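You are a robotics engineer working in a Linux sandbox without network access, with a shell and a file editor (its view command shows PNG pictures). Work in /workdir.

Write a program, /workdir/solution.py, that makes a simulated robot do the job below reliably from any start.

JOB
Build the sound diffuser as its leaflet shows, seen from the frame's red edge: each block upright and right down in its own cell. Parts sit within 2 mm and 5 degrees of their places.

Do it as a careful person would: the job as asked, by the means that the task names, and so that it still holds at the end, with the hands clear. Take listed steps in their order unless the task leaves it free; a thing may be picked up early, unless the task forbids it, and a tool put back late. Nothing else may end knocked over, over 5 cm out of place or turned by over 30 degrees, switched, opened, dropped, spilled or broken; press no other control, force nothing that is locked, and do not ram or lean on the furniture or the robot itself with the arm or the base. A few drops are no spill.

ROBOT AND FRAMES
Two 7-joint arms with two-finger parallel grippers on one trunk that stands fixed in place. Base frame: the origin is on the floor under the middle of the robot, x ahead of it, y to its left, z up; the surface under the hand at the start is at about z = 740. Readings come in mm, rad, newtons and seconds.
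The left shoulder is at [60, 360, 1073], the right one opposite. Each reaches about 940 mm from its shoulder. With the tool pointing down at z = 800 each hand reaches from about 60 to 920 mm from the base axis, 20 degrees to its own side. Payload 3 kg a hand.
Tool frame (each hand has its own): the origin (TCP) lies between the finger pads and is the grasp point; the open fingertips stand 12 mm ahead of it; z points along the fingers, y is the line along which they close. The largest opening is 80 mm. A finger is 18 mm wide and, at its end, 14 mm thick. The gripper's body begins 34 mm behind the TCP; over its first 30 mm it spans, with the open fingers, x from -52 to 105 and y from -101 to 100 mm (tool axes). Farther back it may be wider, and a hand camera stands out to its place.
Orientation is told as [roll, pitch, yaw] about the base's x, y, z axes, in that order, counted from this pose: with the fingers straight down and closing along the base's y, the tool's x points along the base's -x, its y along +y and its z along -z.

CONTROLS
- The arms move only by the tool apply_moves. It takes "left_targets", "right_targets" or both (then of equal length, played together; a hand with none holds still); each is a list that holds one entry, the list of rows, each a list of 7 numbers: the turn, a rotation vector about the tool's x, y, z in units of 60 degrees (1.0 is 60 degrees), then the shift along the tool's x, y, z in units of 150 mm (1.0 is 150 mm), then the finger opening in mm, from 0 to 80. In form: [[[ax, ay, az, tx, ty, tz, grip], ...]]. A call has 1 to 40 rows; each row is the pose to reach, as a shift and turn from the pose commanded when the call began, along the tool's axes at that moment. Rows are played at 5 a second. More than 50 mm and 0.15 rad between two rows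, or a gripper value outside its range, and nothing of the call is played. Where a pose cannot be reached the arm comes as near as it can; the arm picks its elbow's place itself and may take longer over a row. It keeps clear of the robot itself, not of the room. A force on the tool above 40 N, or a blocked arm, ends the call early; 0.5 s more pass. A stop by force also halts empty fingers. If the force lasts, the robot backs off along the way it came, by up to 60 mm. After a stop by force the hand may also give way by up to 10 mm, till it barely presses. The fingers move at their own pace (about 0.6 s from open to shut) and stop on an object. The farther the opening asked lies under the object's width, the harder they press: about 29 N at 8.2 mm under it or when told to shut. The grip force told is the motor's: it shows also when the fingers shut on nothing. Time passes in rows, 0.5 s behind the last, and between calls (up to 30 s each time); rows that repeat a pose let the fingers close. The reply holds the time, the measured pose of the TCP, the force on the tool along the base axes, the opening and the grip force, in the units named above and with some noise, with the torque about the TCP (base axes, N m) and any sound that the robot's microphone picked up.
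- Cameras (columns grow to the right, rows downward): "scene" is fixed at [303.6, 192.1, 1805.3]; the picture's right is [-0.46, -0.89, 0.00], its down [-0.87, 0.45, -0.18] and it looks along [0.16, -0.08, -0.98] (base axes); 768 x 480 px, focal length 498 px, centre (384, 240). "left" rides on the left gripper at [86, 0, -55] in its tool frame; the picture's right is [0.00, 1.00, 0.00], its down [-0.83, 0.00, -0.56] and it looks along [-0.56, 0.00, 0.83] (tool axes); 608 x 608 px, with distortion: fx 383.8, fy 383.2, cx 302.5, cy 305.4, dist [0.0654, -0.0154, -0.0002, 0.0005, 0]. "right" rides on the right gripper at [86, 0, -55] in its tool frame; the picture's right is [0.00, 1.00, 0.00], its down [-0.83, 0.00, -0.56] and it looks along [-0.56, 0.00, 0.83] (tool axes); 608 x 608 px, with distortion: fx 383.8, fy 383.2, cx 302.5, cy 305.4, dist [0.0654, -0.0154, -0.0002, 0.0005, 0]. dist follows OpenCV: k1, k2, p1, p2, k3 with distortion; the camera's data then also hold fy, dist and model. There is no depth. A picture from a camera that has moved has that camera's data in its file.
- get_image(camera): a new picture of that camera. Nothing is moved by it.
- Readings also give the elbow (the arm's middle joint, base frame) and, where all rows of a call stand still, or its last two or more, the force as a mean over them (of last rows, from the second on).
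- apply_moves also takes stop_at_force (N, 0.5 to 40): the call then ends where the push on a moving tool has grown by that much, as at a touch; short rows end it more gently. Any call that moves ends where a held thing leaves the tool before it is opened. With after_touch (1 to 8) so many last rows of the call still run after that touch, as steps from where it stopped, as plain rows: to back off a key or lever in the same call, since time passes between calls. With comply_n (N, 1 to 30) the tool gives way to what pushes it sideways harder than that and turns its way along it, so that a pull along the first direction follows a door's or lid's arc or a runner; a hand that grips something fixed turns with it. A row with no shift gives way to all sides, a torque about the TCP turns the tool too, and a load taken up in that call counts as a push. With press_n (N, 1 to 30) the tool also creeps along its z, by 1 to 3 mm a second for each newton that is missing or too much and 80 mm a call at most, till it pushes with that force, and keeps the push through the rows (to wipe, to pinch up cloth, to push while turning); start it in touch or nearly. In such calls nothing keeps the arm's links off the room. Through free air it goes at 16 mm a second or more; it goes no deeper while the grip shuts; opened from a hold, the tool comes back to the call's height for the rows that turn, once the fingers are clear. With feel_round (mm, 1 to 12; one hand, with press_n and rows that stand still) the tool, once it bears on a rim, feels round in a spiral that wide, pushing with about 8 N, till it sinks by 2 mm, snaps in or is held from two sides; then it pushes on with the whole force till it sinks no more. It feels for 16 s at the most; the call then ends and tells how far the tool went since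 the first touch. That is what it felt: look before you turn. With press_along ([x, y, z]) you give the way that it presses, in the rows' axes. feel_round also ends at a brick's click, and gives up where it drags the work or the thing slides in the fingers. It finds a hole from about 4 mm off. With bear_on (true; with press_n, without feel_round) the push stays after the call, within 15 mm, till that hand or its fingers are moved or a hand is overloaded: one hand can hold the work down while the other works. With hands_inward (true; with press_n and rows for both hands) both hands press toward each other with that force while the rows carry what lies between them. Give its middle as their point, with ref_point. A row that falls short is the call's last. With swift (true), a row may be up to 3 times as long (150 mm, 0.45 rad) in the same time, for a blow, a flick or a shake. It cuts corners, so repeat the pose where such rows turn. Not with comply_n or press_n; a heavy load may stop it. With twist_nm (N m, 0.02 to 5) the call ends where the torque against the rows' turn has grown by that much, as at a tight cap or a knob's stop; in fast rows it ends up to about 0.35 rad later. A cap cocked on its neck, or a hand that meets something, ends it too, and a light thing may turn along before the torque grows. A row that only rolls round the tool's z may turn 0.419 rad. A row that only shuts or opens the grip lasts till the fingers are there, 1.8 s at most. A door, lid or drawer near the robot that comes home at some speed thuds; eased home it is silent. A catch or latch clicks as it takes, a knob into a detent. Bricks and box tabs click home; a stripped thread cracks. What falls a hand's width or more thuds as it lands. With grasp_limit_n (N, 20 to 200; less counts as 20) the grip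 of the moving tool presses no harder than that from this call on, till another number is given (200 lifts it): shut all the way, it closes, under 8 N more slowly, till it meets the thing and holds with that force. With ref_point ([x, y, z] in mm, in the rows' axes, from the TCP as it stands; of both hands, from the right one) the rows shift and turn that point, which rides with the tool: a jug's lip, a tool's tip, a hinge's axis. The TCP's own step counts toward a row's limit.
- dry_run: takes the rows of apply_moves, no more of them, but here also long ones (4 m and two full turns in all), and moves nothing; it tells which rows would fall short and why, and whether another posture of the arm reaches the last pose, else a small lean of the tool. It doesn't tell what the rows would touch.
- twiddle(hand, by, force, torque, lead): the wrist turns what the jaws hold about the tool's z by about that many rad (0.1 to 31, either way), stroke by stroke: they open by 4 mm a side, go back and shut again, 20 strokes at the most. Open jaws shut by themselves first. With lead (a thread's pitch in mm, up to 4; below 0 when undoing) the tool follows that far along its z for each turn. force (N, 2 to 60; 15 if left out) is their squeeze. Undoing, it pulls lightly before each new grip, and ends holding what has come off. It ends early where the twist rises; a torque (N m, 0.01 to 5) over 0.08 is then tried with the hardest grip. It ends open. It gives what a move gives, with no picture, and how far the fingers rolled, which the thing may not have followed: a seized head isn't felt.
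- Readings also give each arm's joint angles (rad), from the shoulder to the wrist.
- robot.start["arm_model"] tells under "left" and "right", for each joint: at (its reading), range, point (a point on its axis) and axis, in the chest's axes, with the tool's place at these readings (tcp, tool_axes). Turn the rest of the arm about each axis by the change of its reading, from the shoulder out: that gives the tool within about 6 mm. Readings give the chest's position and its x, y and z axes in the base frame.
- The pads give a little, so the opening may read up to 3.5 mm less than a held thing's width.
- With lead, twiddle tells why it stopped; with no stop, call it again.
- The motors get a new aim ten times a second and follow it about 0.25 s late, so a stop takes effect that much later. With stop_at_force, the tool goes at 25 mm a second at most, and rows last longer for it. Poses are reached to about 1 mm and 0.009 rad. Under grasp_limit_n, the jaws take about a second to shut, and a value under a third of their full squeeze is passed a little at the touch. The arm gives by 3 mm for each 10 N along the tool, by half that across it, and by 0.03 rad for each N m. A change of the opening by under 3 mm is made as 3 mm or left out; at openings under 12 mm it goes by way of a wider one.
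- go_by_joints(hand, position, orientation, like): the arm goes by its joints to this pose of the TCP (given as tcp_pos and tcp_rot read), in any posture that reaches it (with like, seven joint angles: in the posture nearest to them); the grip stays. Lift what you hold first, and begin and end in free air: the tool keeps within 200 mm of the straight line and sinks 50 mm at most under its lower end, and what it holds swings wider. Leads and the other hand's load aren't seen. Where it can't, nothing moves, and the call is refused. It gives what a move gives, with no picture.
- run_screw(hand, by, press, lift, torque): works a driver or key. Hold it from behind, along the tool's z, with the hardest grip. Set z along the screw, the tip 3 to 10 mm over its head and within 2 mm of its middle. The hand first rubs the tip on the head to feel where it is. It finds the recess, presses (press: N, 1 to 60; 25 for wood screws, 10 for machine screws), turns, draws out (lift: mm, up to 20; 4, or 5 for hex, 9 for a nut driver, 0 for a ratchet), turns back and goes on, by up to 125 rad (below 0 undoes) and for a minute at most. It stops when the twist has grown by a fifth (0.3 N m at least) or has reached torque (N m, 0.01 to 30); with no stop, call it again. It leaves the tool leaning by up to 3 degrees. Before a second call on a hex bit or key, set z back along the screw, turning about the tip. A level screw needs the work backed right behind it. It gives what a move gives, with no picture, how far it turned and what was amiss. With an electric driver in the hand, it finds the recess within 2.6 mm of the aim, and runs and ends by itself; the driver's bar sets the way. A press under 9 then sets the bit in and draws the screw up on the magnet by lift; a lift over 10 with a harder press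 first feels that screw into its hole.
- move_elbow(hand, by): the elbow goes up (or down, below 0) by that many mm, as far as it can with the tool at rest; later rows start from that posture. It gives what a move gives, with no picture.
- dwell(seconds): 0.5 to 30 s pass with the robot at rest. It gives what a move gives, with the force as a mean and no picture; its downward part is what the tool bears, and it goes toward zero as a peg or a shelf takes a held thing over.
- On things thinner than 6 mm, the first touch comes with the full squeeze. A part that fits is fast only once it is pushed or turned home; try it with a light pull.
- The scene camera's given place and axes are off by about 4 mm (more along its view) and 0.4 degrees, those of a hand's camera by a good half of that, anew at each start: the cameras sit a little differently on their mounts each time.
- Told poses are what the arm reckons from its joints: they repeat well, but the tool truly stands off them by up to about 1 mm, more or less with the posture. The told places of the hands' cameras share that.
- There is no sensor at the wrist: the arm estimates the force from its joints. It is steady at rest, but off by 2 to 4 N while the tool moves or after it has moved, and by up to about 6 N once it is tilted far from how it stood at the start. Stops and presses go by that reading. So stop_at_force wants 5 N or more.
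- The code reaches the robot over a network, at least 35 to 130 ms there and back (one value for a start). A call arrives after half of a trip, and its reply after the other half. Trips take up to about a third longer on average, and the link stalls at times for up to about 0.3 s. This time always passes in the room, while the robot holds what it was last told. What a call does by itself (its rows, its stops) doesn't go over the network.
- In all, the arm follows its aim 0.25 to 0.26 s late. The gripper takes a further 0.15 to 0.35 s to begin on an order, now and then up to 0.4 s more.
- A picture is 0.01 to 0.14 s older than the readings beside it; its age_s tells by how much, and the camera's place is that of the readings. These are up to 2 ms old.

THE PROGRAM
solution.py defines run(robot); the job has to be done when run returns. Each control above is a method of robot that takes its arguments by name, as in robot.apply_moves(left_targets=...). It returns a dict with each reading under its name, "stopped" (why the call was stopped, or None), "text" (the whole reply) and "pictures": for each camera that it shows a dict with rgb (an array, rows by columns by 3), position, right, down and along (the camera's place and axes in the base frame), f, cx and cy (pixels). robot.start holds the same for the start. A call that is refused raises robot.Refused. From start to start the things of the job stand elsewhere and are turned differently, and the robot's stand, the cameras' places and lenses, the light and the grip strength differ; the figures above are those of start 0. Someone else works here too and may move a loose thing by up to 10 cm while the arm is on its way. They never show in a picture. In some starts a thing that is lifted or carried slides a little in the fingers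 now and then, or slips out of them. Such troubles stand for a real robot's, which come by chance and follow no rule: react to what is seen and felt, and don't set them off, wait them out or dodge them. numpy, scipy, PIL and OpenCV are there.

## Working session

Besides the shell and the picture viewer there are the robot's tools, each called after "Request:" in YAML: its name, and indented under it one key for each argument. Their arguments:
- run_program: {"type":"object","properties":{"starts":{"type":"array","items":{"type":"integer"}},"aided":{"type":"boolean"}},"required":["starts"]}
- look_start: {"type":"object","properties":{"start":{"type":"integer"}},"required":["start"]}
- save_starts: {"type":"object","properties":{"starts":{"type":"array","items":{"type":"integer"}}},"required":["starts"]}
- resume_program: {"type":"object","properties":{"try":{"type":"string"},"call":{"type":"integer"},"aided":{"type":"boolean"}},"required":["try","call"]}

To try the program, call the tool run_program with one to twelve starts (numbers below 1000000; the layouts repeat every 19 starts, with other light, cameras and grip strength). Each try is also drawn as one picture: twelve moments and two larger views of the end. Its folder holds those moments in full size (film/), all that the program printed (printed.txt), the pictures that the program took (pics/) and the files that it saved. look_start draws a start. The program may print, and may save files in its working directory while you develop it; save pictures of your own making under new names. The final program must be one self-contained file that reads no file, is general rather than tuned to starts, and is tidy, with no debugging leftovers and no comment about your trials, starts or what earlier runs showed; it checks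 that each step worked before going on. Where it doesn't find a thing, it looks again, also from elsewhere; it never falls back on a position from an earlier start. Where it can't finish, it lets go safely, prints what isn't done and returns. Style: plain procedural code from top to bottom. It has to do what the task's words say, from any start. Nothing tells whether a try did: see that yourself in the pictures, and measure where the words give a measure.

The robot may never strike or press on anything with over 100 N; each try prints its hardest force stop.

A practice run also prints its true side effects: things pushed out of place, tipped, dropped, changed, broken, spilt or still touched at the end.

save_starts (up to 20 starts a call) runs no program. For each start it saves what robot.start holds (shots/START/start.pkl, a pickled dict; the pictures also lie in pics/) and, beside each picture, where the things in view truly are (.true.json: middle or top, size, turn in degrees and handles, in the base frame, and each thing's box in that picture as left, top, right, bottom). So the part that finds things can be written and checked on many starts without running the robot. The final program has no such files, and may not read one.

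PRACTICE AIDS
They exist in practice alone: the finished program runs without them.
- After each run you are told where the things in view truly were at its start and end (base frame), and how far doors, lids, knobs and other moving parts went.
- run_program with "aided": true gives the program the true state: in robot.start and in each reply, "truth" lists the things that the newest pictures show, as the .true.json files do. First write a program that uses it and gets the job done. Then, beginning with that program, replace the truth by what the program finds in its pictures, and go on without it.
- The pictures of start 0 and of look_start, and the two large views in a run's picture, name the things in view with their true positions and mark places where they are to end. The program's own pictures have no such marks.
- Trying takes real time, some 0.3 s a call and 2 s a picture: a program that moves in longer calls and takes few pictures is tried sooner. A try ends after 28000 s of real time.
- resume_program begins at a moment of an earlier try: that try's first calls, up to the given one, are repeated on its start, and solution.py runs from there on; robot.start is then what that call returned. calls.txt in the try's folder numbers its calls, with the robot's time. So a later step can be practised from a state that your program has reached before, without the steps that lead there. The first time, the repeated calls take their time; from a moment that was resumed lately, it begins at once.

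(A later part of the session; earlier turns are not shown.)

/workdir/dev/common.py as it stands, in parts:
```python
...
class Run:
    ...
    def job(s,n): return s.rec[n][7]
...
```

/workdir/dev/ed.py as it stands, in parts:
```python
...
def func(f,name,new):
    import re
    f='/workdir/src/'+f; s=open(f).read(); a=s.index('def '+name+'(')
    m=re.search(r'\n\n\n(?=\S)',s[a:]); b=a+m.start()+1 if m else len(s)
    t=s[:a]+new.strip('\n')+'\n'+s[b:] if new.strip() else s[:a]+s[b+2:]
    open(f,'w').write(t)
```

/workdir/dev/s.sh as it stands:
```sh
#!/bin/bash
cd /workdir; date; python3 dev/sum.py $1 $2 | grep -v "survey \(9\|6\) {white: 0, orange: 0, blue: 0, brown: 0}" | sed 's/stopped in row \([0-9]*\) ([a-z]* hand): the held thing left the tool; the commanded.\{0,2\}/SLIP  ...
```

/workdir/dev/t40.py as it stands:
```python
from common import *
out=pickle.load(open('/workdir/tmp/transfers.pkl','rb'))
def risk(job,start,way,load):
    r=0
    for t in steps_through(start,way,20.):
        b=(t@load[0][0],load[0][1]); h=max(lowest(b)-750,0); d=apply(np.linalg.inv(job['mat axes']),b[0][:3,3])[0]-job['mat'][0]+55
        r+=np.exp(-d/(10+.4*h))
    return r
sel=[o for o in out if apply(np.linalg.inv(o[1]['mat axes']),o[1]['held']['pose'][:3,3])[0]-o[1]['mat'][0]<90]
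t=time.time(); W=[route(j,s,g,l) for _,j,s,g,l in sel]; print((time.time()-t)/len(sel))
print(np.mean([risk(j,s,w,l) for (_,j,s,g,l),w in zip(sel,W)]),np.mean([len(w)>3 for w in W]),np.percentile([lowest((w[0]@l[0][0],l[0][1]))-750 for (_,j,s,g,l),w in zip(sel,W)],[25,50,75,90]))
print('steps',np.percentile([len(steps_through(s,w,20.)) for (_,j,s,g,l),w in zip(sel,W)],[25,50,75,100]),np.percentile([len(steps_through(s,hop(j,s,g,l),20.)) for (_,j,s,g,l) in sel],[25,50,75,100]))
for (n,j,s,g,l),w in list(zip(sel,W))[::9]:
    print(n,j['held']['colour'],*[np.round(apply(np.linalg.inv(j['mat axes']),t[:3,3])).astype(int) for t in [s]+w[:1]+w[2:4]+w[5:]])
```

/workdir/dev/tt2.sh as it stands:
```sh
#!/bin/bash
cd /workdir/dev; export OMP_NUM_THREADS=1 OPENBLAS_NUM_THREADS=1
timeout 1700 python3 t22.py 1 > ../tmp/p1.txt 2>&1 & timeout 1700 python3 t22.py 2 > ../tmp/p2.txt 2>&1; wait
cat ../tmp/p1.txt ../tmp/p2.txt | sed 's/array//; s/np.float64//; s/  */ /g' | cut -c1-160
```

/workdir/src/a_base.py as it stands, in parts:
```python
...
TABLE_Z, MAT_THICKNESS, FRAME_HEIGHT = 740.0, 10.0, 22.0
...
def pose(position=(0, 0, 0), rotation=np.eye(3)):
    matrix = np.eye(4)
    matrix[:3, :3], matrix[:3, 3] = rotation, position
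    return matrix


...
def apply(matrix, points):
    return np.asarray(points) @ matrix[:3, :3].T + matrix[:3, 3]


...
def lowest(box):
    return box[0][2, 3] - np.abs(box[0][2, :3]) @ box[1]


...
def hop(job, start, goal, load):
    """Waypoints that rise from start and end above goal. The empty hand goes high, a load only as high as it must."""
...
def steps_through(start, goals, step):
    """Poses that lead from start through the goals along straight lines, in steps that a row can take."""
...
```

```bash
cd /workdir && cat > tmp/e.py <<'EOF'
import sys
sys.path.insert(0,'dev')
from ed import *
func('a_base.py','route','''
def route(job, start, goal, load):
    """Waypoints from start to above goal. A load near the table's edge is drawn in low before it is lifted high."""
    def inset(tool):
        return apply(np.linalg.inv(job["mat axes"]), tool[:3, 3])[0] - job["mat"][0]

    def exposure(way):
        """Grows with the way's length, and most of all with the load's height near the edge."""
        return sum(0.2 + (lowest((tool @ box, half)) - TABLE_Z) * np.exp(-inset(tool) / 40)
                   for tool in steps_through(start, way, 20.0) for box, half in load)

    direct = hop(job, start, goal, load)
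    if not load or inset(start) > 90:
        return direct
    spots = apply(job["mat axes"], [(x, y, 0) for x in (-150, -120) for y in range(-120, 121, 60)])
    inward = [hop(job, start, pose([*spot[:2], start[2, 3]], start[:3, :3]), load) for spot in spots]
    return min([direct] + [way + hop(job, way[-1], goal, load) for way in inward], key=exposure)
''')
EOF
python3 tmp/e.py; cd dev && OMP_NUM_THREADS=1 python3 t40.py | head -3; cd .. && dev/build.sh && dev/tt2.sh | tail -40
```

```text
0.26751238618578227
0.4316984697037441 0.8285714285714286 [27. 37. 87. 88.]
steps [20.75 25.   28.   40.  ] [17.   21.   22.25 30.  ]
1644 solution.py
77 start12 19 -1 [('brmtilt86', [117.0, -137.0, -6.0])] 0s
144 start13 16 -1 [('brmtilt84', [126.0, 42.0, 1.0])] 0s
145 start13 16 -1 [('brmtilt89', [137.0, 41.0, -8.0])] 1s
182 start14 6 -1 [('ormtilt89', [28.0, 155.0, 5.0])] 1s
198 start14 10 -1 [('blmtilt85', [104.0, -122.0, -2.0])] 1s
206 start14 12 -1 [('blmtilt88', [114.0, -79.0, -5.0])] 0s
212 start14 14 -1 [('brmtilt89', [103.0, 6.0, 4.0])] 2s
287 _start7 14 -1 [('brmflat90', [156.0, 55.0, -13.0])] 2s
294 _start7 16 -1 [('brmtilt87', [122.0, -122.0, -7.0])] 1s
295 _start7 16 -1 [('brmtilt85', [112.0, -149.0, -5.0])] 1s
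255 [(-1, 10), (1, 126), (2, 33), (3, 16), (4, 23), (5, 14), (6, 18), (7, 5), (8, 9), (11, 1)] 77 144 145 182 198 206 212 287 294 295
8 start15 2 -1 [('whFtilt52', [43.0, 52.0, 19.0])] 12s
69 start15 17 -1 [('brmtilt89', [134.0, 28.0, -8.0])] 0s
71 start15 17 -1 [('brmtilt89', [124.0, -1.0, -8.0])] 1s
116 _start3 10 -1 [('blmtilt88', [116.0, -209.0, -7.0])] 3s
147 _start3 17 -1 [('brmtilt87', [0.0, -339.0, -7.0]), ('brmflat90', [136.0, -209.0, -13.0])] 4s
192 _start9 10 -1 [('blFtilt86', [0.0, -32.0, 53.0])] 12s
193 _start9 10 -1 [('blFtilt85', [0.0, -33.0, 53.0])] 13s
206 _start9 13 -1 [('blmflat90', [131.0, 78.0, -13.0])] 1s
208 _start9 14 -1 [('blmtilt89', [127.0, 37.0, -6.0])] 1s
213 _start9 15 -1 [('brmtilt87', [109.0, -155.0, -4.0])] 0s
275 start10 11 -1 [('blFtilt86', [-1.0, -29.0, 55.0])] 0s
280 start10 13 -1 [('blmtilt82', [121.0, 116.0, -0.0])] 1s
282 start10 13 -1 [('blFtilt81', [37.0, 137.0, 23.0]), ('brmtilt15', [44.0, 216.0, 41.0])] 19s
284 start10 14 -1 [('brmtilt70', [108.0, 48.0, 13.0])] 0s
262 [(-1, 14), (1, 144), (2, 36), (3, 14), (4, 16), (5, 8), (6, 15), (7, 10), (8, 4), (9, 1)] 8 69 71 116 147 192 193 206 208 213 275 280 282 284
```

Request:
run_program:
  starts: [43,44,45,46,48,49,50,51,52,53]

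```text
start 43: the program ran to its end; ended at 590 s after 388 calls; force stops 0; side effects: none; picture: runs/035_start43/film.png
truly, at the start (base frame, mm): white diffuser block middle [392.0, -123.0, 768.0], turned -65.0 degrees; white diffuser block middle [410.0, -239.0, 768.0], turned -128.0 degrees; white diffuser block middle [386.0, 92.0, 768.0], turned -93.0 degrees; white diffuser block middle [393.0, -352.0, 768.0], turned 48.0 degrees; orange diffuser block middle [386.0, 18.0, 782.0], turned -87.0 degrees; orange diffuser block middle [386.0, -452.0, 782.0], turned -93.0 degrees; orange diffuser block middle [461.0, 92.0, 782.0], turned -90.0 degrees; orange diffuser block middle [459.0, -356.0, 782.0], turned 75.0 degrees; orange diffuser block middle [461.0, 18.0, 782.0], turned -94.0 degrees; blue diffuser block middle [461.0, -452.0, 796.0], turned -90.0 degrees; blue diffuser block middle [536.0, 92.0, 796.0], turned -87.0 degrees; blue diffuser block middle [536.0, -378.0, 796.0], turned -94.0 degrees; blue diffuser block middle [536.0, 18.0, 796.0], turned -90.0 degrees; blue diffuser block middle [536.0, -452.0, 796.0], turned -87.0 degrees; brown diffuser block middle [611.0, 92.0, 810.0], turned -94.0 degrees; brown diffuser block middle [611.0, -378.0, 810.0], turned -90.0 degrees
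truly, at the end (base frame, mm): white diffuser block middle [567.0, -159.0, 777.0], turned -90.0 degrees; white diffuser block middle [524.0, -201.0, 777.0], turned -90.0 degrees; white diffuser block middle [609.0, -116.0, 777.0], turned -90.0 degrees; white diffuser block middle [609.0, -286.0, 777.0], turned 0.0 degrees; orange diffuser block middle [609.0, -201.0, 791.0], turned -90.0 degrees; orange diffuser block middle [567.0, -285.0, 791.0], turned 180.0 degrees; orange diffuser block middle [566.0, -74.0, 791.0], turned 0.0 degrees; orange diffuser block middle [525.0, -243.0, 791.0], turned 90.0 degrees; orange diffuser block middle [525.0, -116.0, 791.0], turned -90.0 degrees; blue diffuser block middle [609.0, -243.0, 805.0], turned -90.0 degrees; blue diffuser block middle [609.0, -74.0, 805.0], turned -90.0 degrees; blue diffuser block middle [567.0, -201.0, 805.0], turned -90.0 degrees; blue diffuser block middle [524.0, -159.0, 805.0], turned -90.0 degrees; blue diffuser block middle [524.0, -286.0, 805.0], turned -90.0 degrees; brown diffuser block middle [524.0, -74.0, 819.0], turned -90.0 degrees; brown diffuser block middle [609.0, -159.0, 819.0], turned -90.0 degrees
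The diffuser is built.

start 44: the program ran to its end; ended at 730 s after 463 calls; force stops 0; side effects: none; picture: runs/035_start44/film.png
truly, at the start (base frame, mm): white diffuser block middle [330.0, -120.0, 768.0], turned -7.0 degrees; white diffuser block middle [317.0, -237.0, 768.0], turned -6.0 degrees; white diffuser block middle [336.0, 92.0, 768.0], turned -93.0 degrees; white diffuser block middle [368.0, -370.0, 768.0], turned 1.0 degrees; orange diffuser block middle [336.0, 18.0, 782.0], turned -87.0 degrees; orange diffuser block middle [336.0, -452.0, 782.0], turned -93.0 degrees; orange diffuser block middle [411.0, 92.0, 782.0], turned -90.0 degrees; orange diffuser block middle [427.0, -373.0, 782.0], turned -165.0 degrees; orange diffuser block middle [411.0, 18.0, 782.0], turned -94.0 degrees; blue diffuser block middle [411.0, -452.0, 796.0], turned -90.0 degrees; blue diffuser block middle [485.0, 118.0, 796.0], turned -70.0 degrees; blue diffuser block middle [486.0, -378.0, 796.0], turned -94.0 degrees; blue diffuser block middle [486.0, 18.0, 796.0], turned -90.0 degrees; blue diffuser block middle [486.0, -452.0, 796.0], turned -87.0 degrees; brown diffuser block middle [561.0, 92.0, 810.0], turned -94.0 degrees; brown diffuser block middle [561.0, -378.0, 810.0], turned -90.0 degrees
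truly, at the end (base frame, mm): white diffuser block middle [517.0, -159.0, 777.0], turned 0.0 degrees; white diffuser block middle [474.0, -201.0, 777.0], turned 0.0 degrees; white diffuser block middle [559.0, -117.0, 777.0], turned -90.0 degrees; white diffuser block middle [559.0, -285.0, 777.0], turned -90.0 degrees; orange diffuser block middle [558.0, -201.0, 791.0], turned -180.0 degrees; orange diffuser block middle [516.0, -286.0, 791.0], turned 180.0 degrees; orange diffuser block middle [516.0, -74.0, 791.0], turned 0.0 degrees; orange diffuser block middle [474.0, -243.0, 791.0], turned -180.0 degrees; orange diffuser block middle [474.0, -116.0, 791.0], turned -91.0 degrees; blue diffuser block middle [474.0, -158.0, 805.0], turned -90.0 degrees; blue diffuser block middle [558.0, -74.0, 805.0], turned -90.0 degrees; blue diffuser block middle [559.0, -243.0, 805.0], turned -90.0 degrees; blue diffuser block middle [517.0, -200.0, 805.0], turned -90.0 degrees; blue diffuser block middle [474.0, -285.0, 805.0], turned -90.0 degrees; brown diffuser block middle [474.0, -74.0, 819.0], turned -90.0 degrees; brown diffuser block middle [559.0, -158.0, 819.0], turned -90.0 degrees
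The diffuser is built.

start 45: the program ran to its end; ended at 712 s after 437 calls; force stops 0; side effects: none; picture: runs/035_start45/film.png
truly, at the start (base frame, mm): white diffuser block middle [386.0, -15.0, 768.0], turned -90.0 degrees; white diffuser block middle [386.0, -245.0, 768.0], turned -87.0 degrees; white diffuser block middle [365.0, 154.0, 768.0], turned -116.0 degrees; white diffuser block middle [386.0, -328.0, 768.0], turned -90.0 degrees; orange diffuser block middle [386.0, 68.0, 782.0], turned -87.0 degrees; orange diffuser block middle [355.0, -412.0, 782.0], turned -127.0 degrees; orange diffuser block middle [461.0, 142.0, 782.0], turned -90.0 degrees; orange diffuser block middle [450.0, -305.0, 782.0], turned -45.0 degrees; orange diffuser block middle [461.0, 68.0, 782.0], turned -94.0 degrees; blue diffuser block middle [461.0, -402.0, 796.0], turned -90.0 degrees; blue diffuser block middle [536.0, 142.0, 796.0], turned -87.0 degrees; blue diffuser block middle [536.0, -328.0, 796.0], turned -94.0 degrees; blue diffuser block middle [533.0, 51.0, 796.0], turned 83.0 degrees; blue diffuser block middle [536.0, -402.0, 796.0], turned -87.0 degrees; brown diffuser block middle [611.0, 142.0, 810.0], turned -94.0 degrees; brown diffuser block middle [611.0, -328.0, 810.0], turned -90.0 degrees
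truly, at the end (base frame, mm): white diffuser block middle [566.0, -109.0, 777.0], turned 180.0 degrees; white diffuser block middle [524.0, -151.0, 777.0], turned -89.0 degrees; white diffuser block middle [609.0, -67.0, 777.0], turned 0.0 degrees; white diffuser block middle [609.0, -236.0, 777.0], turned -180.0 degrees; orange diffuser block middle [566.0, -236.0, 791.0], turned -180.0 degrees; orange diffuser block middle [567.0, -24.0, 791.0], turned -1.0 degrees; orange diffuser block middle [525.0, -193.0, 791.0], turned 0.0 degrees; orange diffuser block middle [524.0, -67.0, 791.0], turned -90.0 degrees; blue diffuser block middle [609.0, -193.0, 805.0], turned -90.0 degrees; blue diffuser block middle [609.0, -25.0, 805.0], turned -91.0 degrees; blue diffuser block middle [567.0, -150.0, 805.0], turned -90.0 degrees; blue diffuser block middle [525.0, -109.0, 805.0], turned 90.0 degrees; blue diffuser block middle [525.0, -235.0, 805.0], turned -90.0 degrees; brown diffuser block middle [524.0, -24.0, 819.0], turned -91.0 degrees; brown diffuser block middle [609.0, -108.0, 819.0], turned -90.0 degrees; brown diffuser block middle [567.0, -67.0, 819.0], turned -90.0 degrees
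The diffuser is built.

start 46: the program ran to its end; ended at 660 s after 419 calls; force stops 0; side effects: none; picture: runs/035_start46/film.png
truly, at the start (base frame, mm): white diffuser block middle [445.0, -61.0, 768.0], turned -160.0 degrees; white diffuser block middle [428.0, -206.0, 768.0], turned -120.0 degrees; white diffuser block middle [409.0, 176.0, 768.0], turned 16.0 degrees; white diffuser block middle [442.0, -322.0, 768.0], turned 16.0 degrees; orange diffuser block middle [436.0, 68.0, 782.0], turned -87.0 degrees; orange diffuser block middle [436.0, -402.0, 782.0], turned -93.0 degrees; orange diffuser block middle [515.0, 165.0, 782.0], turned 99.0 degrees; orange diffuser block middle [511.0, -328.0, 782.0], turned -87.0 degrees; orange diffuser block middle [511.0, 68.0, 782.0], turned -94.0 degrees; blue diffuser block middle [511.0, -402.0, 796.0], turned -90.0 degrees; blue diffuser block middle [586.0, 142.0, 796.0], turned -87.0 degrees; blue diffuser block middle [586.0, -328.0, 796.0], turned -94.0 degrees; blue diffuser block middle [586.0, 68.0, 796.0], turned -90.0 degrees; blue diffuser block middle [586.0, -402.0, 796.0], turned -87.0 degrees; brown diffuser block middle [661.0, 142.0, 810.0], turned -94.0 degrees; brown diffuser block middle [655.0, -316.0, 810.0], turned -64.0 degrees
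truly, at the end (base frame, mm): white diffuser block middle [616.0, -108.0, 777.0], turned 180.0 degrees; white diffuser block middle [574.0, -151.0, 777.0], turned -90.0 degrees; white diffuser block middle [659.0, -66.0, 777.0], turned 90.0 degrees; white diffuser block middle [659.0, -235.0, 777.0], turned 0.0 degrees; orange diffuser block middle [659.0, -151.0, 791.0], turned -90.0 degrees; orange diffuser block middle [617.0, -236.0, 791.0], turned 180.0 degrees; orange diffuser block middle [616.0, -24.0, 791.0], turned 180.0 degrees; orange diffuser block middle [575.0, -67.0, 791.0], turned -90.0 degrees; orange diffuser block middle [574.0, -193.0, 791.0], turned -89.0 degrees; blue diffuser block middle [659.0, -193.0, 805.0], turned -91.0 degrees; blue diffuser block middle [659.0, -24.0, 805.0], turned -91.0 degrees; blue diffuser block middle [617.0, -151.0, 805.0], turned -90.0 degrees; blue diffuser block middle [575.0, -109.0, 805.0], turned -90.0 degrees; blue diffuser block middle [574.0, -235.0, 805.0], turned -90.0 degrees; brown diffuser block middle [575.0, -24.0, 819.0], turned -90.0 degrees; brown diffuser block middle [659.0, -108.0, 819.0], turned -90.0 degrees
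The diffuser is built.

start 48: the program ran to its end; ended at 805 s after 479 calls; force stops 0; side effects: none; picture: runs/035_start48/film.png
truly, at the start (base frame, mm): white diffuser block middle [315.0, 67.0, 768.0], turned -51.0 degrees; white diffuser block middle [336.0, -145.0, 768.0], turned -87.0 degrees; white diffuser block middle [311.0, 282.0, 768.0], turned -57.0 degrees; white diffuser block middle [336.0, -228.0, 768.0], turned -90.0 degrees; orange diffuser block middle [336.0, 168.0, 782.0], turned -87.0 degrees; orange diffuser block middle [336.0, -302.0, 782.0], turned -94.0 degrees; orange diffuser block middle [411.0, 242.0, 782.0], turned -90.0 degrees; orange diffuser block middle [411.0, -228.0, 782.0], turned -87.0 degrees; orange diffuser block middle [411.0, 168.0, 782.0], turned -94.0 degrees; blue diffuser block middle [411.0, -302.0, 796.0], turned -90.0 degrees; blue diffuser block middle [486.0, 242.0, 796.0], turned -87.0 degrees; blue diffuser block middle [486.0, -228.0, 796.0], turned -94.0 degrees; blue diffuser block middle [486.0, 168.0, 796.0], turned -90.0 degrees; blue diffuser block middle [486.0, -302.0, 796.0], turned -87.0 degrees; brown diffuser block middle [561.0, 242.0, 810.0], turned -94.0 degrees; brown diffuser block middle [561.0, -228.0, 810.0], turned -90.0 degrees
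truly, at the end (base frame, mm): white diffuser block middle [517.0, -9.0, 777.0], turned -90.0 degrees; white diffuser block middle [475.0, -51.0, 777.0], turned 0.0 degrees; white diffuser block middle [559.0, 33.0, 777.0], turned -180.0 degrees; white diffuser block middle [559.0, -136.0, 777.0], turned 180.0 degrees; orange diffuser block middle [474.0, 33.0, 791.0], turned -90.0 degrees; orange diffuser block middle [475.0, -93.0, 791.0], turned -90.0 degrees; orange diffuser block middle [516.0, 76.0, 791.0], turned -1.0 degrees; orange diffuser block middle [516.0, -136.0, 791.0], turned -90.0 degrees; orange diffuser block middle [559.0, -51.0, 791.0], turned -90.0 degrees; blue diffuser block middle [474.0, -136.0, 805.0], turned -90.0 degrees; blue diffuser block middle [559.0, 75.0, 805.0], turned -91.0 degrees; blue diffuser block middle [517.0, -51.0, 805.0], turned -90.0 degrees; blue diffuser block middle [474.0, -9.0, 805.0], turned -90.0 degrees; blue diffuser block middle [559.0, -94.0, 805.0], turned -90.0 degrees; brown diffuser block middle [474.0, 76.0, 819.0], turned -90.0 degrees; brown diffuser block middle [558.0, -9.0, 819.0], turned -90.0 degrees
The diffuser is built.

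start 49: the program ran to its end; ended at 661 s after 414 calls; force stops 0; side effects: none; picture: runs/035_start49/film.png
truly, at the start (base frame, mm): white diffuser block middle [456.0, -9.0, 768.0], turned -135.0 degrees; white diffuser block middle [509.0, -190.0, 768.0], turned 2.0 degrees; white diffuser block middle [486.0, 142.0, 768.0], turned -93.0 degrees; white diffuser block middle [486.0, -328.0, 768.0], turned -90.0 degrees; orange diffuser block middle [486.0, 68.0, 782.0], turned -87.0 degrees; orange diffuser block middle [457.0, -405.0, 782.0], turned -1.0 degrees; orange diffuser block middle [561.0, 142.0, 782.0], turned -90.0 degrees; orange diffuser block middle [561.0, -328.0, 782.0], turned -87.0 degrees; orange diffuser block middle [561.0, 68.0, 782.0], turned -94.0 degrees; blue diffuser block middle [561.0, -402.0, 796.0], turned -90.0 degrees; blue diffuser block middle [636.0, 142.0, 796.0], turned -87.0 degrees; blue diffuser block middle [636.0, -328.0, 796.0], turned -94.0 degrees; blue diffuser block middle [636.0, 68.0, 796.0], turned -90.0 degrees; blue diffuser block middle [636.0, -402.0, 796.0], turned -87.0 degrees; brown diffuser block middle [711.0, 142.0, 810.0], turned -94.0 degrees; brown diffuser block middle [711.0, -328.0, 810.0], turned -90.0 degrees
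truly, at the end (base frame, mm): white diffuser block middle [667.0, -109.0, 777.0], turned 180.0 degrees; white diffuser block middle [624.0, -151.0, 777.0], turned 0.0 degrees; white diffuser block middle [708.0, -66.0, 777.0], turned -90.0 degrees; white diffuser block middle [709.0, -236.0, 777.0], turned -180.0 degrees; orange diffuser block middle [709.0, -151.0, 791.0], turned -89.0 degrees; orange diffuser block middle [666.0, -236.0, 791.0], turned -90.0 degrees; orange diffuser block middle [666.0, -24.0, 791.0], turned 0.0 degrees; orange diffuser block middle [625.0, -193.0, 791.0], turned -90.0 degrees; orange diffuser block middle [625.0, -66.0, 791.0], turned -90.0 degrees; blue diffuser block middle [625.0, -236.0, 805.0], turned -90.0 degrees; blue diffuser block middle [708.0, -24.0, 805.0], turned -90.0 degrees; blue diffuser block middle [667.0, -151.0, 805.0], turned -90.0 degrees; blue diffuser block middle [625.0, -109.0, 805.0], turned -90.0 degrees; blue diffuser block middle [709.0, -193.0, 805.0], turned -90.0 degrees; brown diffuser block middle [624.0, -25.0, 819.0], turned -90.0 degrees; brown diffuser block middle [708.0, -108.0, 819.0], turned -90.0 degrees
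The diffuser is built.

start 50: the program ran to its end; ended at 755 s after 464 calls; force stops 0; side effects: none; picture: runs/035_start50/film.png
truly, at the start (base frame, mm): white diffuser block middle [478.0, 54.0, 768.0], turned 11.0 degrees; white diffuser block middle [467.0, -160.0, 768.0], turned -43.0 degrees; white diffuser block middle [459.0, 196.0, 768.0], turned 108.0 degrees; white diffuser block middle [486.0, -278.0, 768.0], turned -90.0 degrees; orange diffuser block middle [486.0, 118.0, 782.0], turned -87.0 degrees; orange diffuser block middle [486.0, -352.0, 782.0], turned -93.0 degrees; orange diffuser block middle [561.0, 192.0, 782.0], turned -90.0 degrees; orange diffuser block middle [561.0, -278.0, 782.0], turned -87.0 degrees; orange diffuser block middle [561.0, 118.0, 782.0], turned -94.0 degrees; blue diffuser block middle [561.0, -352.0, 796.0], turned -90.0 degrees; blue diffuser block middle [636.0, 192.0, 796.0], turned -87.0 degrees; blue diffuser block middle [636.0, -278.0, 796.0], turned -94.0 degrees; blue diffuser block middle [636.0, 118.0, 796.0], turned -90.0 degrees; blue diffuser block middle [636.0, -352.0, 796.0], turned -87.0 degrees; brown diffuser block middle [711.0, 192.0, 810.0], turned -94.0 degrees; brown diffuser block middle [711.0, -278.0, 810.0], turned -90.0 degrees
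truly, at the end (base frame, mm): white diffuser block middle [666.0, -58.0, 777.0], turned -90.0 degrees; white diffuser block middle [624.0, -100.0, 777.0], turned -90.0 degrees; white diffuser block middle [708.0, -17.0, 777.0], turned 90.0 degrees; white diffuser block middle [709.0, -185.0, 777.0], turned 1.0 degrees; orange diffuser block middle [708.0, -101.0, 791.0], turned -179.0 degrees; orange diffuser block middle [667.0, -185.0, 791.0], turned -90.0 degrees; orange diffuser block middle [666.0, 26.0, 791.0], turned -1.0 degrees; orange diffuser block middle [624.0, -143.0, 791.0], turned -90.0 degrees; orange diffuser block middle [624.0, -17.0, 791.0], turned -91.0 degrees; blue diffuser block middle [708.0, -143.0, 805.0], turned -90.0 degrees; blue diffuser block middle [709.0, 26.0, 805.0], turned -90.0 degrees; blue diffuser block middle [666.0, -101.0, 805.0], turned -90.0 degrees; blue diffuser block middle [624.0, -59.0, 805.0], turned -90.0 degrees; blue diffuser block middle [624.0, -186.0, 805.0], turned -90.0 degrees; brown diffuser block middle [624.0, 25.0, 819.0], turned -91.0 degrees; brown diffuser block middle [708.0, -59.0, 819.0], turned -90.0 degrees
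The diffuser is built.

start 51: the program ran to its end; ended at 700 s after 437 calls; force stops 0; side effects: none; picture: runs/035_start51/film.png
truly, at the start (base frame, mm): white diffuser block middle [447.0, -23.0, 768.0], turned -75.0 degrees; white diffuser block middle [450.0, -187.0, 768.0], turned 114.0 degrees; white diffuser block middle [436.0, 142.0, 768.0], turned -93.0 degrees; white diffuser block middle [436.0, -328.0, 768.0], turned -90.0 degrees; orange diffuser block middle [436.0, 68.0, 782.0], turned -87.0 degrees; orange diffuser block middle [436.0, -402.0, 782.0], turned -93.0 degrees; orange diffuser block middle [511.0, 142.0, 782.0], turned -90.0 degrees; orange diffuser block middle [507.0, -295.0, 782.0], turned -97.0 degrees; orange diffuser block middle [511.0, 68.0, 782.0], turned -94.0 degrees; blue diffuser block middle [511.0, -402.0, 796.0], turned -90.0 degrees; blue diffuser block middle [586.0, 142.0, 796.0], turned -87.0 degrees; blue diffuser block middle [586.0, -328.0, 796.0], turned -94.0 degrees; blue diffuser block middle [586.0, 68.0, 796.0], turned -90.0 degrees; blue diffuser block middle [586.0, -402.0, 796.0], turned -87.0 degrees; brown diffuser block middle [661.0, 142.0, 810.0], turned -94.0 degrees; brown diffuser block middle [661.0, -303.0, 810.0], turned 163.0 degrees
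truly, at the end (base frame, mm): white diffuser block middle [617.0, -108.0, 777.0], turned -180.0 degrees; white diffuser block middle [574.0, -151.0, 777.0], turned -180.0 degrees; white diffuser block middle [658.0, -66.0, 777.0], turned -90.0 degrees; white diffuser block middle [659.0, -235.0, 777.0], turned -180.0 degrees; orange diffuser block middle [659.0, -150.0, 791.0], turned -90.0 degrees; orange diffuser block middle [616.0, -235.0, 791.0], turned -90.0 degrees; orange diffuser block middle [616.0, -24.0, 791.0], turned 0.0 degrees; orange diffuser block middle [574.0, -192.0, 791.0], turned -90.0 degrees; orange diffuser block middle [574.0, -66.0, 791.0], turned -90.0 degrees; blue diffuser block middle [575.0, -236.0, 805.0], turned -90.0 degrees; blue diffuser block middle [658.0, -24.0, 805.0], turned -90.0 degrees; blue diffuser block middle [616.0, -151.0, 805.0], turned -90.0 degrees; blue diffuser block middle [574.0, -109.0, 805.0], turned -90.0 degrees; blue diffuser block middle [659.0, -193.0, 805.0], turned -90.0 degrees; brown diffuser block middle [574.0, -24.0, 819.0], turned -90.0 degrees; brown diffuser block middle [658.0, -109.0, 819.0], turned 180.0 degrees
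The diffuser is built.

start 52: the program ran to its end; ended at 1139 s after 630 calls; force stops 0; side effects: cassette tipped; cassette tipped; cassette tipped; cassette was pushed out of place; cassette was pushed out of place; cassette was pushed out of place; picture: runs/035_start52/film.png
truly, at the start (base frame, mm): white diffuser block middle [369.0, 3.0, 768.0], turned -41.0 degrees; white diffuser block middle [372.0, -144.0, 768.0], turned -130.0 degrees; white diffuser block middle [365.0, 194.0, 768.0], turned 172.0 degrees; white diffuser block middle [386.0, -278.0, 768.0], turned -90.0 degrees; orange diffuser block middle [386.0, 118.0, 782.0], turned -87.0 degrees; orange diffuser block middle [368.0, -363.0, 782.0], turned -106.0 degrees; orange diffuser block middle [461.0, 192.0, 782.0], turned -90.0 degrees; orange diffuser block middle [461.0, -278.0, 782.0], turned -87.0 degrees; orange diffuser block middle [461.0, 118.0, 782.0], turned -94.0 degrees; blue diffuser block middle [461.0, -352.0, 796.0], turned -90.0 degrees; blue diffuser block middle [536.0, 192.0, 796.0], turned -87.0 degrees; blue diffuser block middle [536.0, -278.0, 796.0], turned -94.0 degrees; blue diffuser block middle [536.0, 118.0, 796.0], turned -90.0 degrees; blue diffuser block middle [536.0, -352.0, 796.0], turned -87.0 degrees; brown diffuser block middle [607.0, 224.0, 810.0], turned -42.0 degrees; brown diffuser block middle [611.0, -278.0, 810.0], turned -90.0 degrees
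truly, at the end (base frame, mm): white diffuser block middle [567.0, -59.0, 777.0], turned -91.0 degrees; white diffuser block middle [609.0, -17.0, 777.0], turned 180.0 degrees; white diffuser block middle [609.0, -186.0, 777.0], turned -180.0 degrees; orange diffuser block middle [609.0, -101.0, 791.0], turned -90.0 degrees; orange diffuser block middle [567.0, 26.0, 791.0], turned 0.0 degrees; orange diffuser block middle [567.0, -186.0, 791.0], turned -180.0 degrees; orange diffuser block middle [524.0, -17.0, 791.0], turned -90.0 degrees; blue diffuser block middle [609.0, -144.0, 805.0], turned -90.0 degrees; blue diffuser block middle [524.0, -59.0, 805.0], turned -90.0 degrees; blue diffuser block middle [608.0, 26.0, 805.0], turned -90.0 degrees; blue diffuser block middle [566.0, -101.0, 805.0], turned -90.0 degrees; blue diffuser block middle [524.0, -186.0, 805.0], turned -90.0 degrees; brown diffuser block middle [612.0, 307.0, 767.0], turned 0.0 degrees; brown diffuser block middle [608.0, -59.0, 819.0], turned -90.0 degrees; brown diffuser block middle [566.0, -17.0, 819.0], turned -90.0 degrees; brown diffuser block middle [567.0, -143.0, 819.0], turned -90.0 degrees
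Not finished: no brown block was found that a hand can take and set in. Cells still to fill, as (row from the red edge, column from the right): [(0, 5)]

start 53: the program ran to its end; ended at 760 s after 477 calls; force stops 0; side effects: none; picture: runs/035_start53/film.png
truly, at the start (base frame, mm): white diffuser block middle [436.0, 35.0, 768.0], turned -90.0 degrees; white diffuser block middle [408.0, -197.0, 768.0], turned 16.0 degrees; white diffuser block middle [413.0, 210.0, 768.0], turned 163.0 degrees; white diffuser block middle [436.0, -278.0, 768.0], turned -90.0 degrees; orange diffuser block middle [423.0, 104.0, 782.0], turned 115.0 degrees; orange diffuser block middle [436.0, -352.0, 782.0], turned -93.0 degrees; orange diffuser block middle [511.0, 192.0, 782.0], turned -90.0 degrees; orange diffuser block middle [511.0, -278.0, 782.0], turned -87.0 degrees; orange diffuser block middle [515.0, 96.0, 782.0], turned -130.0 degrees; blue diffuser block middle [511.0, -352.0, 796.0], turned -90.0 degrees; blue diffuser block middle [581.0, 215.0, 796.0], turned 107.0 degrees; blue diffuser block middle [586.0, -278.0, 796.0], turned -94.0 degrees; blue diffuser block middle [586.0, 118.0, 796.0], turned -90.0 degrees; blue diffuser block middle [586.0, -352.0, 796.0], turned -87.0 degrees; brown diffuser block middle [661.0, 192.0, 810.0], turned -94.0 degrees; brown diffuser block middle [661.0, -278.0, 810.0], turned -90.0 degrees
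truly, at the end (base frame, mm): white diffuser block middle [616.0, -59.0, 777.0], turned -180.0 degrees; white diffuser block middle [575.0, -101.0, 777.0], turned 0.0 degrees; white diffuser block middle [658.0, -16.0, 777.0], turned -180.0 degrees; white diffuser block middle [658.0, -185.0, 777.0], turned 0.0 degrees; orange diffuser block middle [574.0, -16.0, 791.0], turned 0.0 degrees; orange diffuser block middle [617.0, -185.0, 791.0], turned -90.0 degrees; orange diffuser block middle [617.0, 26.0, 791.0], turned 0.0 degrees; orange diffuser block middle [575.0, -143.0, 791.0], turned -90.0 degrees; orange diffuser block middle [658.0, -101.0, 791.0], turned 180.0 degrees; blue diffuser block middle [574.0, -185.0, 805.0], turned -90.0 degrees; blue diffuser block middle [658.0, 26.0, 805.0], turned 90.0 degrees; blue diffuser block middle [616.0, -100.0, 805.0], turned -90.0 degrees; blue diffuser block middle [574.0, -59.0, 805.0], turned -90.0 degrees; blue diffuser block middle [659.0, -143.0, 805.0], turned -90.0 degrees; brown diffuser block middle [574.0, 26.0, 819.0], turned -90.0 degrees; brown diffuser block middle [658.0, -59.0, 819.0], turned -90.0 degrees
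The diffuser is built.
```

```bash
cd /workdir && dev/s.sh '035_*' 14; grep -n "TRANSFER.*brown" runs/035_start52/log.txt | cut -c1-170; tail -32 runs/035_start52/log.txt | cut -c1-170
```

```text
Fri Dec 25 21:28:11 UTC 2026
35_start43 transfers 18 downs 20 rim 2 weak frame fits 0
 480.5 p99 look brown [ 608.1 -159.2 819.2] yaw 89 lean 0 sh 0.59 [ 0. -0.2 -0. ]
35_start44 transfers 20 downs 21 rim 2 weak frame fits 1
 182.6 p36 T right blue [ 410.4 -450.9 795.9] yaw 90 lean 0 g [ 0. 0. 35.] yaw 0 tilt 0 to (([335.3, 107.2, 795.9]), 0) 0
 470.1 p85 move ended right SLIP row 5  -73.7 -134.8 -68.5] 3.59
35_start45 transfers 20 downs 18 rim 0 weak frame fits 1
 185.3 p39 hold 0.46 SLID 0.97 0 5 [0.3 0. 4.7] [-0. 1.2 -0. ]
 215.8 p43 move ended right SLIP row 20 -141.5 -33.9 0.3] 3.28
 528.6 p104 move ended right SLIP row 5  1.9 -219.2 -48.3] 0.53
35_start46 transfers 20 downs 20 rim 1 weak frame fits 0
 89.4 p23 look white [ 426.9 -204.6 768.8] yaw 59 lean 0 sh -0.43 [-0.7 1.1 -0. ]
 202.8 p45 T right orange [ 510.8 -327.9 782.8] yaw 4 lean 0 g [ 0. 0. 30.] yaw 4 tilt 0 to (([435.8, 157.3, 782.8]), 0) 0
35_start48 transfers 21 downs 18 rim 0 weak frame fits 0
 257.8 p48 move ended left SLIP row 12 -158.4 27.2 -40.2] 86.43
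 408.6 p74 move ended left SLIP row 7  [-101.9 -89.9 -2.9] 90.95
 650.3 p120 move ended right SLIP row 4  45.1 -209.4 -61.9] 3.37
35_start49 transfers 19 downs 18 rim 0 weak frame fits 2
 257.2 p53 move ended right SLIP row 6 -63.2 135.1 -12.5] 3.8
35_start50 transfers 22 downs 20 rim 0 weak frame fits 1
 207.7 p44 T right brown [ 710.5 -277.5 810.7] yaw 1 lean 0 g [ 0. 0. 49.] yaw 1 tilt 0 to (([486.4, 207.7, 810.7]), 0) 0
 369.0 p74 T right brown [486.9 208.4 810.7] yaw 89 lean 0 g [ 0. 0. 49.] yaw -1 tilt 0 to (([ 486.2, -272.3, 810.7]), 0) 0
 431.3 p86 move ended right SLIP row 4 -147.5 -208.1 -56.8] 0.33
 733.5 p149 seated block gone white [665.7 -57.9 777.7] yaw 90 lean 0 sh 0.86 0.38406992
 750.4 p150 found white [667.6 -56.6 777.7] yaw 90 lean 0 sh 0.71 True
35_start51 transfers 21 downs 20 rim 0 weak frame fits 1
 165.5 p36 T right brown [ 660.4 -302.2 811.2] yaw 73 lean 0 g [ 0. 0. 49.] yaw -17 tilt 0 to (([435.6, 157.1, 811.2]), 0) 0
 255.1 p53 look orange [437.1 70.1 783.2] yaw 3 lean 0 sh -0.45 [0.6 1.7 0. ]
 362.9 p74 T right brown [434. 156.5 811.2] yaw 1 lean 0 g [ 0. 0. 49.] yaw 1 tilt 0 to (([ 436. , -322.9, 811.2]), 0) 0
35_start52 transfers 28 downs 25 rim 1 weak frame fits 1
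 92.3 p23 move ended right SLIP row 14  1.3 -1.3 2.6] 0.1
 135.3 p33 found white [527. -95.7 789.4] yaw 82 lean 31 sh 0.92 True
 135.3 p33 T left white [527. -95.7 789.4] yaw 82 lean 31 g [-7. 0. 14.] yaw 1 tilt 0 to (([ 386.3, -123.1, 769.3]), 0) 0
 436.9 p83 move ended left SLIP row 5  [-103.9 -90.6 -21.4] 93.08
 466.7 p92 found orange [ 470. -219.5 770.3] yaw 81 lean 90 sh 0.88 True
 483.5 p92 T right blue [ 536.4 -277.5 797.3] yaw 85 lean 0 g [ 0. 0. 35.] yaw -5 tilt 8 to (([445.7, 207. , 797.3]), 0) 0
 513.5 p97 T left orange [ 470. -219.5 770.3] yaw 81 lean 90 g [-7. 0. 21.] yaw -99 tilt 75 to (([385.9, 56.9, 770.3]), 90) -90
 539.8 p102 T left orange [385.4 56.1 770.3] yaw 0 lean 90 g [-14. 0. -21.] yaw -90 tilt 60 to (([386. , -3.1, 783.3]), 0) -90
 565.2 p107 look orange [387.5 -1.7 783.3] yaw 0 lean 0 sh 0.50 [ 1.4 1.4 -0. ]
 708.0 p134 move ended right SLIP row 13  7.3 150.2 0.9] 2.76
 733.5 p143 found blue [586. 156.8 770.3] yaw 40 lean 90 sh 0.90 True
 759.4 p144 survey 9 {white: 0, orange: 0, blue: 0, brown: 1}
35_start53 transfers 22 downs 21 rim 1 weak frame fits 2
 168.9 p36 T right brown [ 659.7 -278.4 810.3] yaw 1 lean 0 g [ 0. 0. 49.] yaw 1 tilt 0 to (([434.9, 206.5, 810.3]), 0) 0
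 338.2 p67 T right brown [435.7 206.5 810.3] yaw 0 lean 0 g [ 0. 0. 49.] yaw 0 tilt 0 to (([ 435.1, -273.5, 810.3]), 0) 0
 513.2 p99 move ended left SLIP row 5  [-76.1 189.6 -69.9] 17.34
 561.8 p110 move ended left SLIP row 5  [-79.7 188.6 -65.5] 18.95
271: 871.3 p161 TRANSFER left brown [612.4 116.7 811.2] yaw 4 lean 0 sh 0.94  grasp [ 0.  0. 49.] yaw 4 tilt 0 to (array([ 386.6, -273.1,  811.3]), 0) 0
289: 922.0 p171 TRANSFER left brown [617.1 309.7 772.2] yaw 88 lean 88 sh 0.64  grasp [ -0.   7. -27.] yaw 88 tilt 90 to (array([ 386.3, -123.1,  770.3]), 90) -90
318:1028.5 p188 TRANSFER left brown [ 389.1 -272.2  811.3] yaw 1 lean 0 sh 0.97  grasp [ 0.  0. 49.] yaw 1 tilt 0 to (1, 4) 0
331:1062.2 p193 TRANSFER right brown [ 611.1 -277.7  811.3] yaw 1 lean 0 sh 0.85  grasp [ 0.  0. 49.] yaw 1 tilt 0 to (2, 3) 0
347:1094.4 p198 TRANSFER right brown [ 611.5 -351.6  811.3] yaw 86 lean 0 sh 0.88  grasp [ 0.  0. 49.] yaw -4 tilt 0 to (1, 1) 0
1055.5 p193   look brown [565.5 -16.6 820.3] yaw 90 lean 0 sh 0.91  [-0.5 -0.3 -0. ]
1062.2 p193   elbow left [-138.3, 483.8, 1301.0] [-41.9, 294.1, 1376.0] None [ 1.5  1.2 -1. ]
1062.2 p193 TRANSFER right brown [ 611.1 -277.7  811.3] yaw 1 lean 0 sh 0.85  grasp [ 0.  0. 49.] yaw 1 tilt 0 to (2, 3) 0
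1065.4 p193 settling right [-3.5  2.2 -2.7]
1066.8 p193 move ended right  [-3.4  2.2 -2.8] 0.59
1066.8 p194   look brown [ 611.  -277.7  811.3] yaw 0 lean 0 sh 0.76  [-0.1 -0.  -0. ]
1069.8 p195   look brown [ 611.5 -277.5  811.3] yaw 90 lean 0 sh 0.75  [ 0.5  0.2 -0. ]
1071.6 p195   grip 38.0 21.9 [ 0.3 -0.3  0.1]
1076.4 p196   hold 0.7  0.79 0 0 [-0.2 -0.1  0. ] [ 0.3 -0.3  0. ]
1083.5 p197   hold 0.8 SLID 0.93 0 0 [ 0.4 -0.   0.3] [0.1 0.8 0. ]
1083.5 p197   frame 0.15 [0. 0. 0.] (0, 0)
1084.9 p197     line up [ 0.6  0.  -0. ]
1086.5 p197     line up [-0.3  0.6 -0. ]
1088.0 p197     line up [ 0.1 -0.7 -0. ]
1089.6 p197     line up [-0.  -0.1 -0. ]
1092.1 p197 move ended right stopped in row 10 (right hand): the force on the tool changed by as much as [ 0.4 -0.1  8.6] 0.47
1092.1 p197   down [ 0.8 -0.1 -0.4] [1.5, 1.7, -0.3]
1094.4 p198   look brown [607.7 -59.1 820.3] yaw 0 lean 0 sh 0.77  [-0.7 -0.5 -0. ]
1094.4 p198 TRANSFER right brown [ 611.5 -351.6  811.3] yaw 86 lean 0 sh 0.88  grasp [ 0.  0. 49.] yaw -4 tilt 0 to (1, 1) 0
1097.0 p199   look brown [ 611.2 -351.8  811.3] yaw 87 lean 0 sh 0.61  [-0.4 -0.2  0. ]
1100.0 p200   look brown [ 610.9 -351.6  811.3] yaw 87 lean 0 sh 0.77  [-0.3  0.2 -0. ]
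1101.7 p200   grip 38.0 21.7 [ 0.  -0.3  0.4]
1106.3 p201   hold 0.82  0.93 0 0 [-0.2 -0.   0. ] [0.1 0.2 0. ]
1112.4 p202   hold 0.85  0.85 0 0 [ 1. -0.  0.] [ 0.2  0.1 -0. ]
1112.4 p202   frame 0.55 [-0.1 -0.1  0. ] (0, 0)
1113.9 p202     line up [ 1.6 -0.2  0. ]
1115.4 p202     line up [ 0.   0.3 -0. ]
1117.6 p202 move ended right stopped in row 8 (right hand): the force on the tool changed by as much as  [-0.9  0.6  9. ] 0.25
1117.6 p202   down [0.3 0.5 0. ] [-0.3, -0.5, 3.0]
1119.7 p203   look brown [ 566.2 -142.9  820.3] yaw 90 lean 0 sh 0.81  [-0.1  0.2 -0. ]
1134.7 p209   still 0.98 [ 0.2 -0.   0. ] 0.04
1134.7 p209 survey 6 {'white': 0, 'orange': 0, 'blue': 0, 'brown': 0}
```

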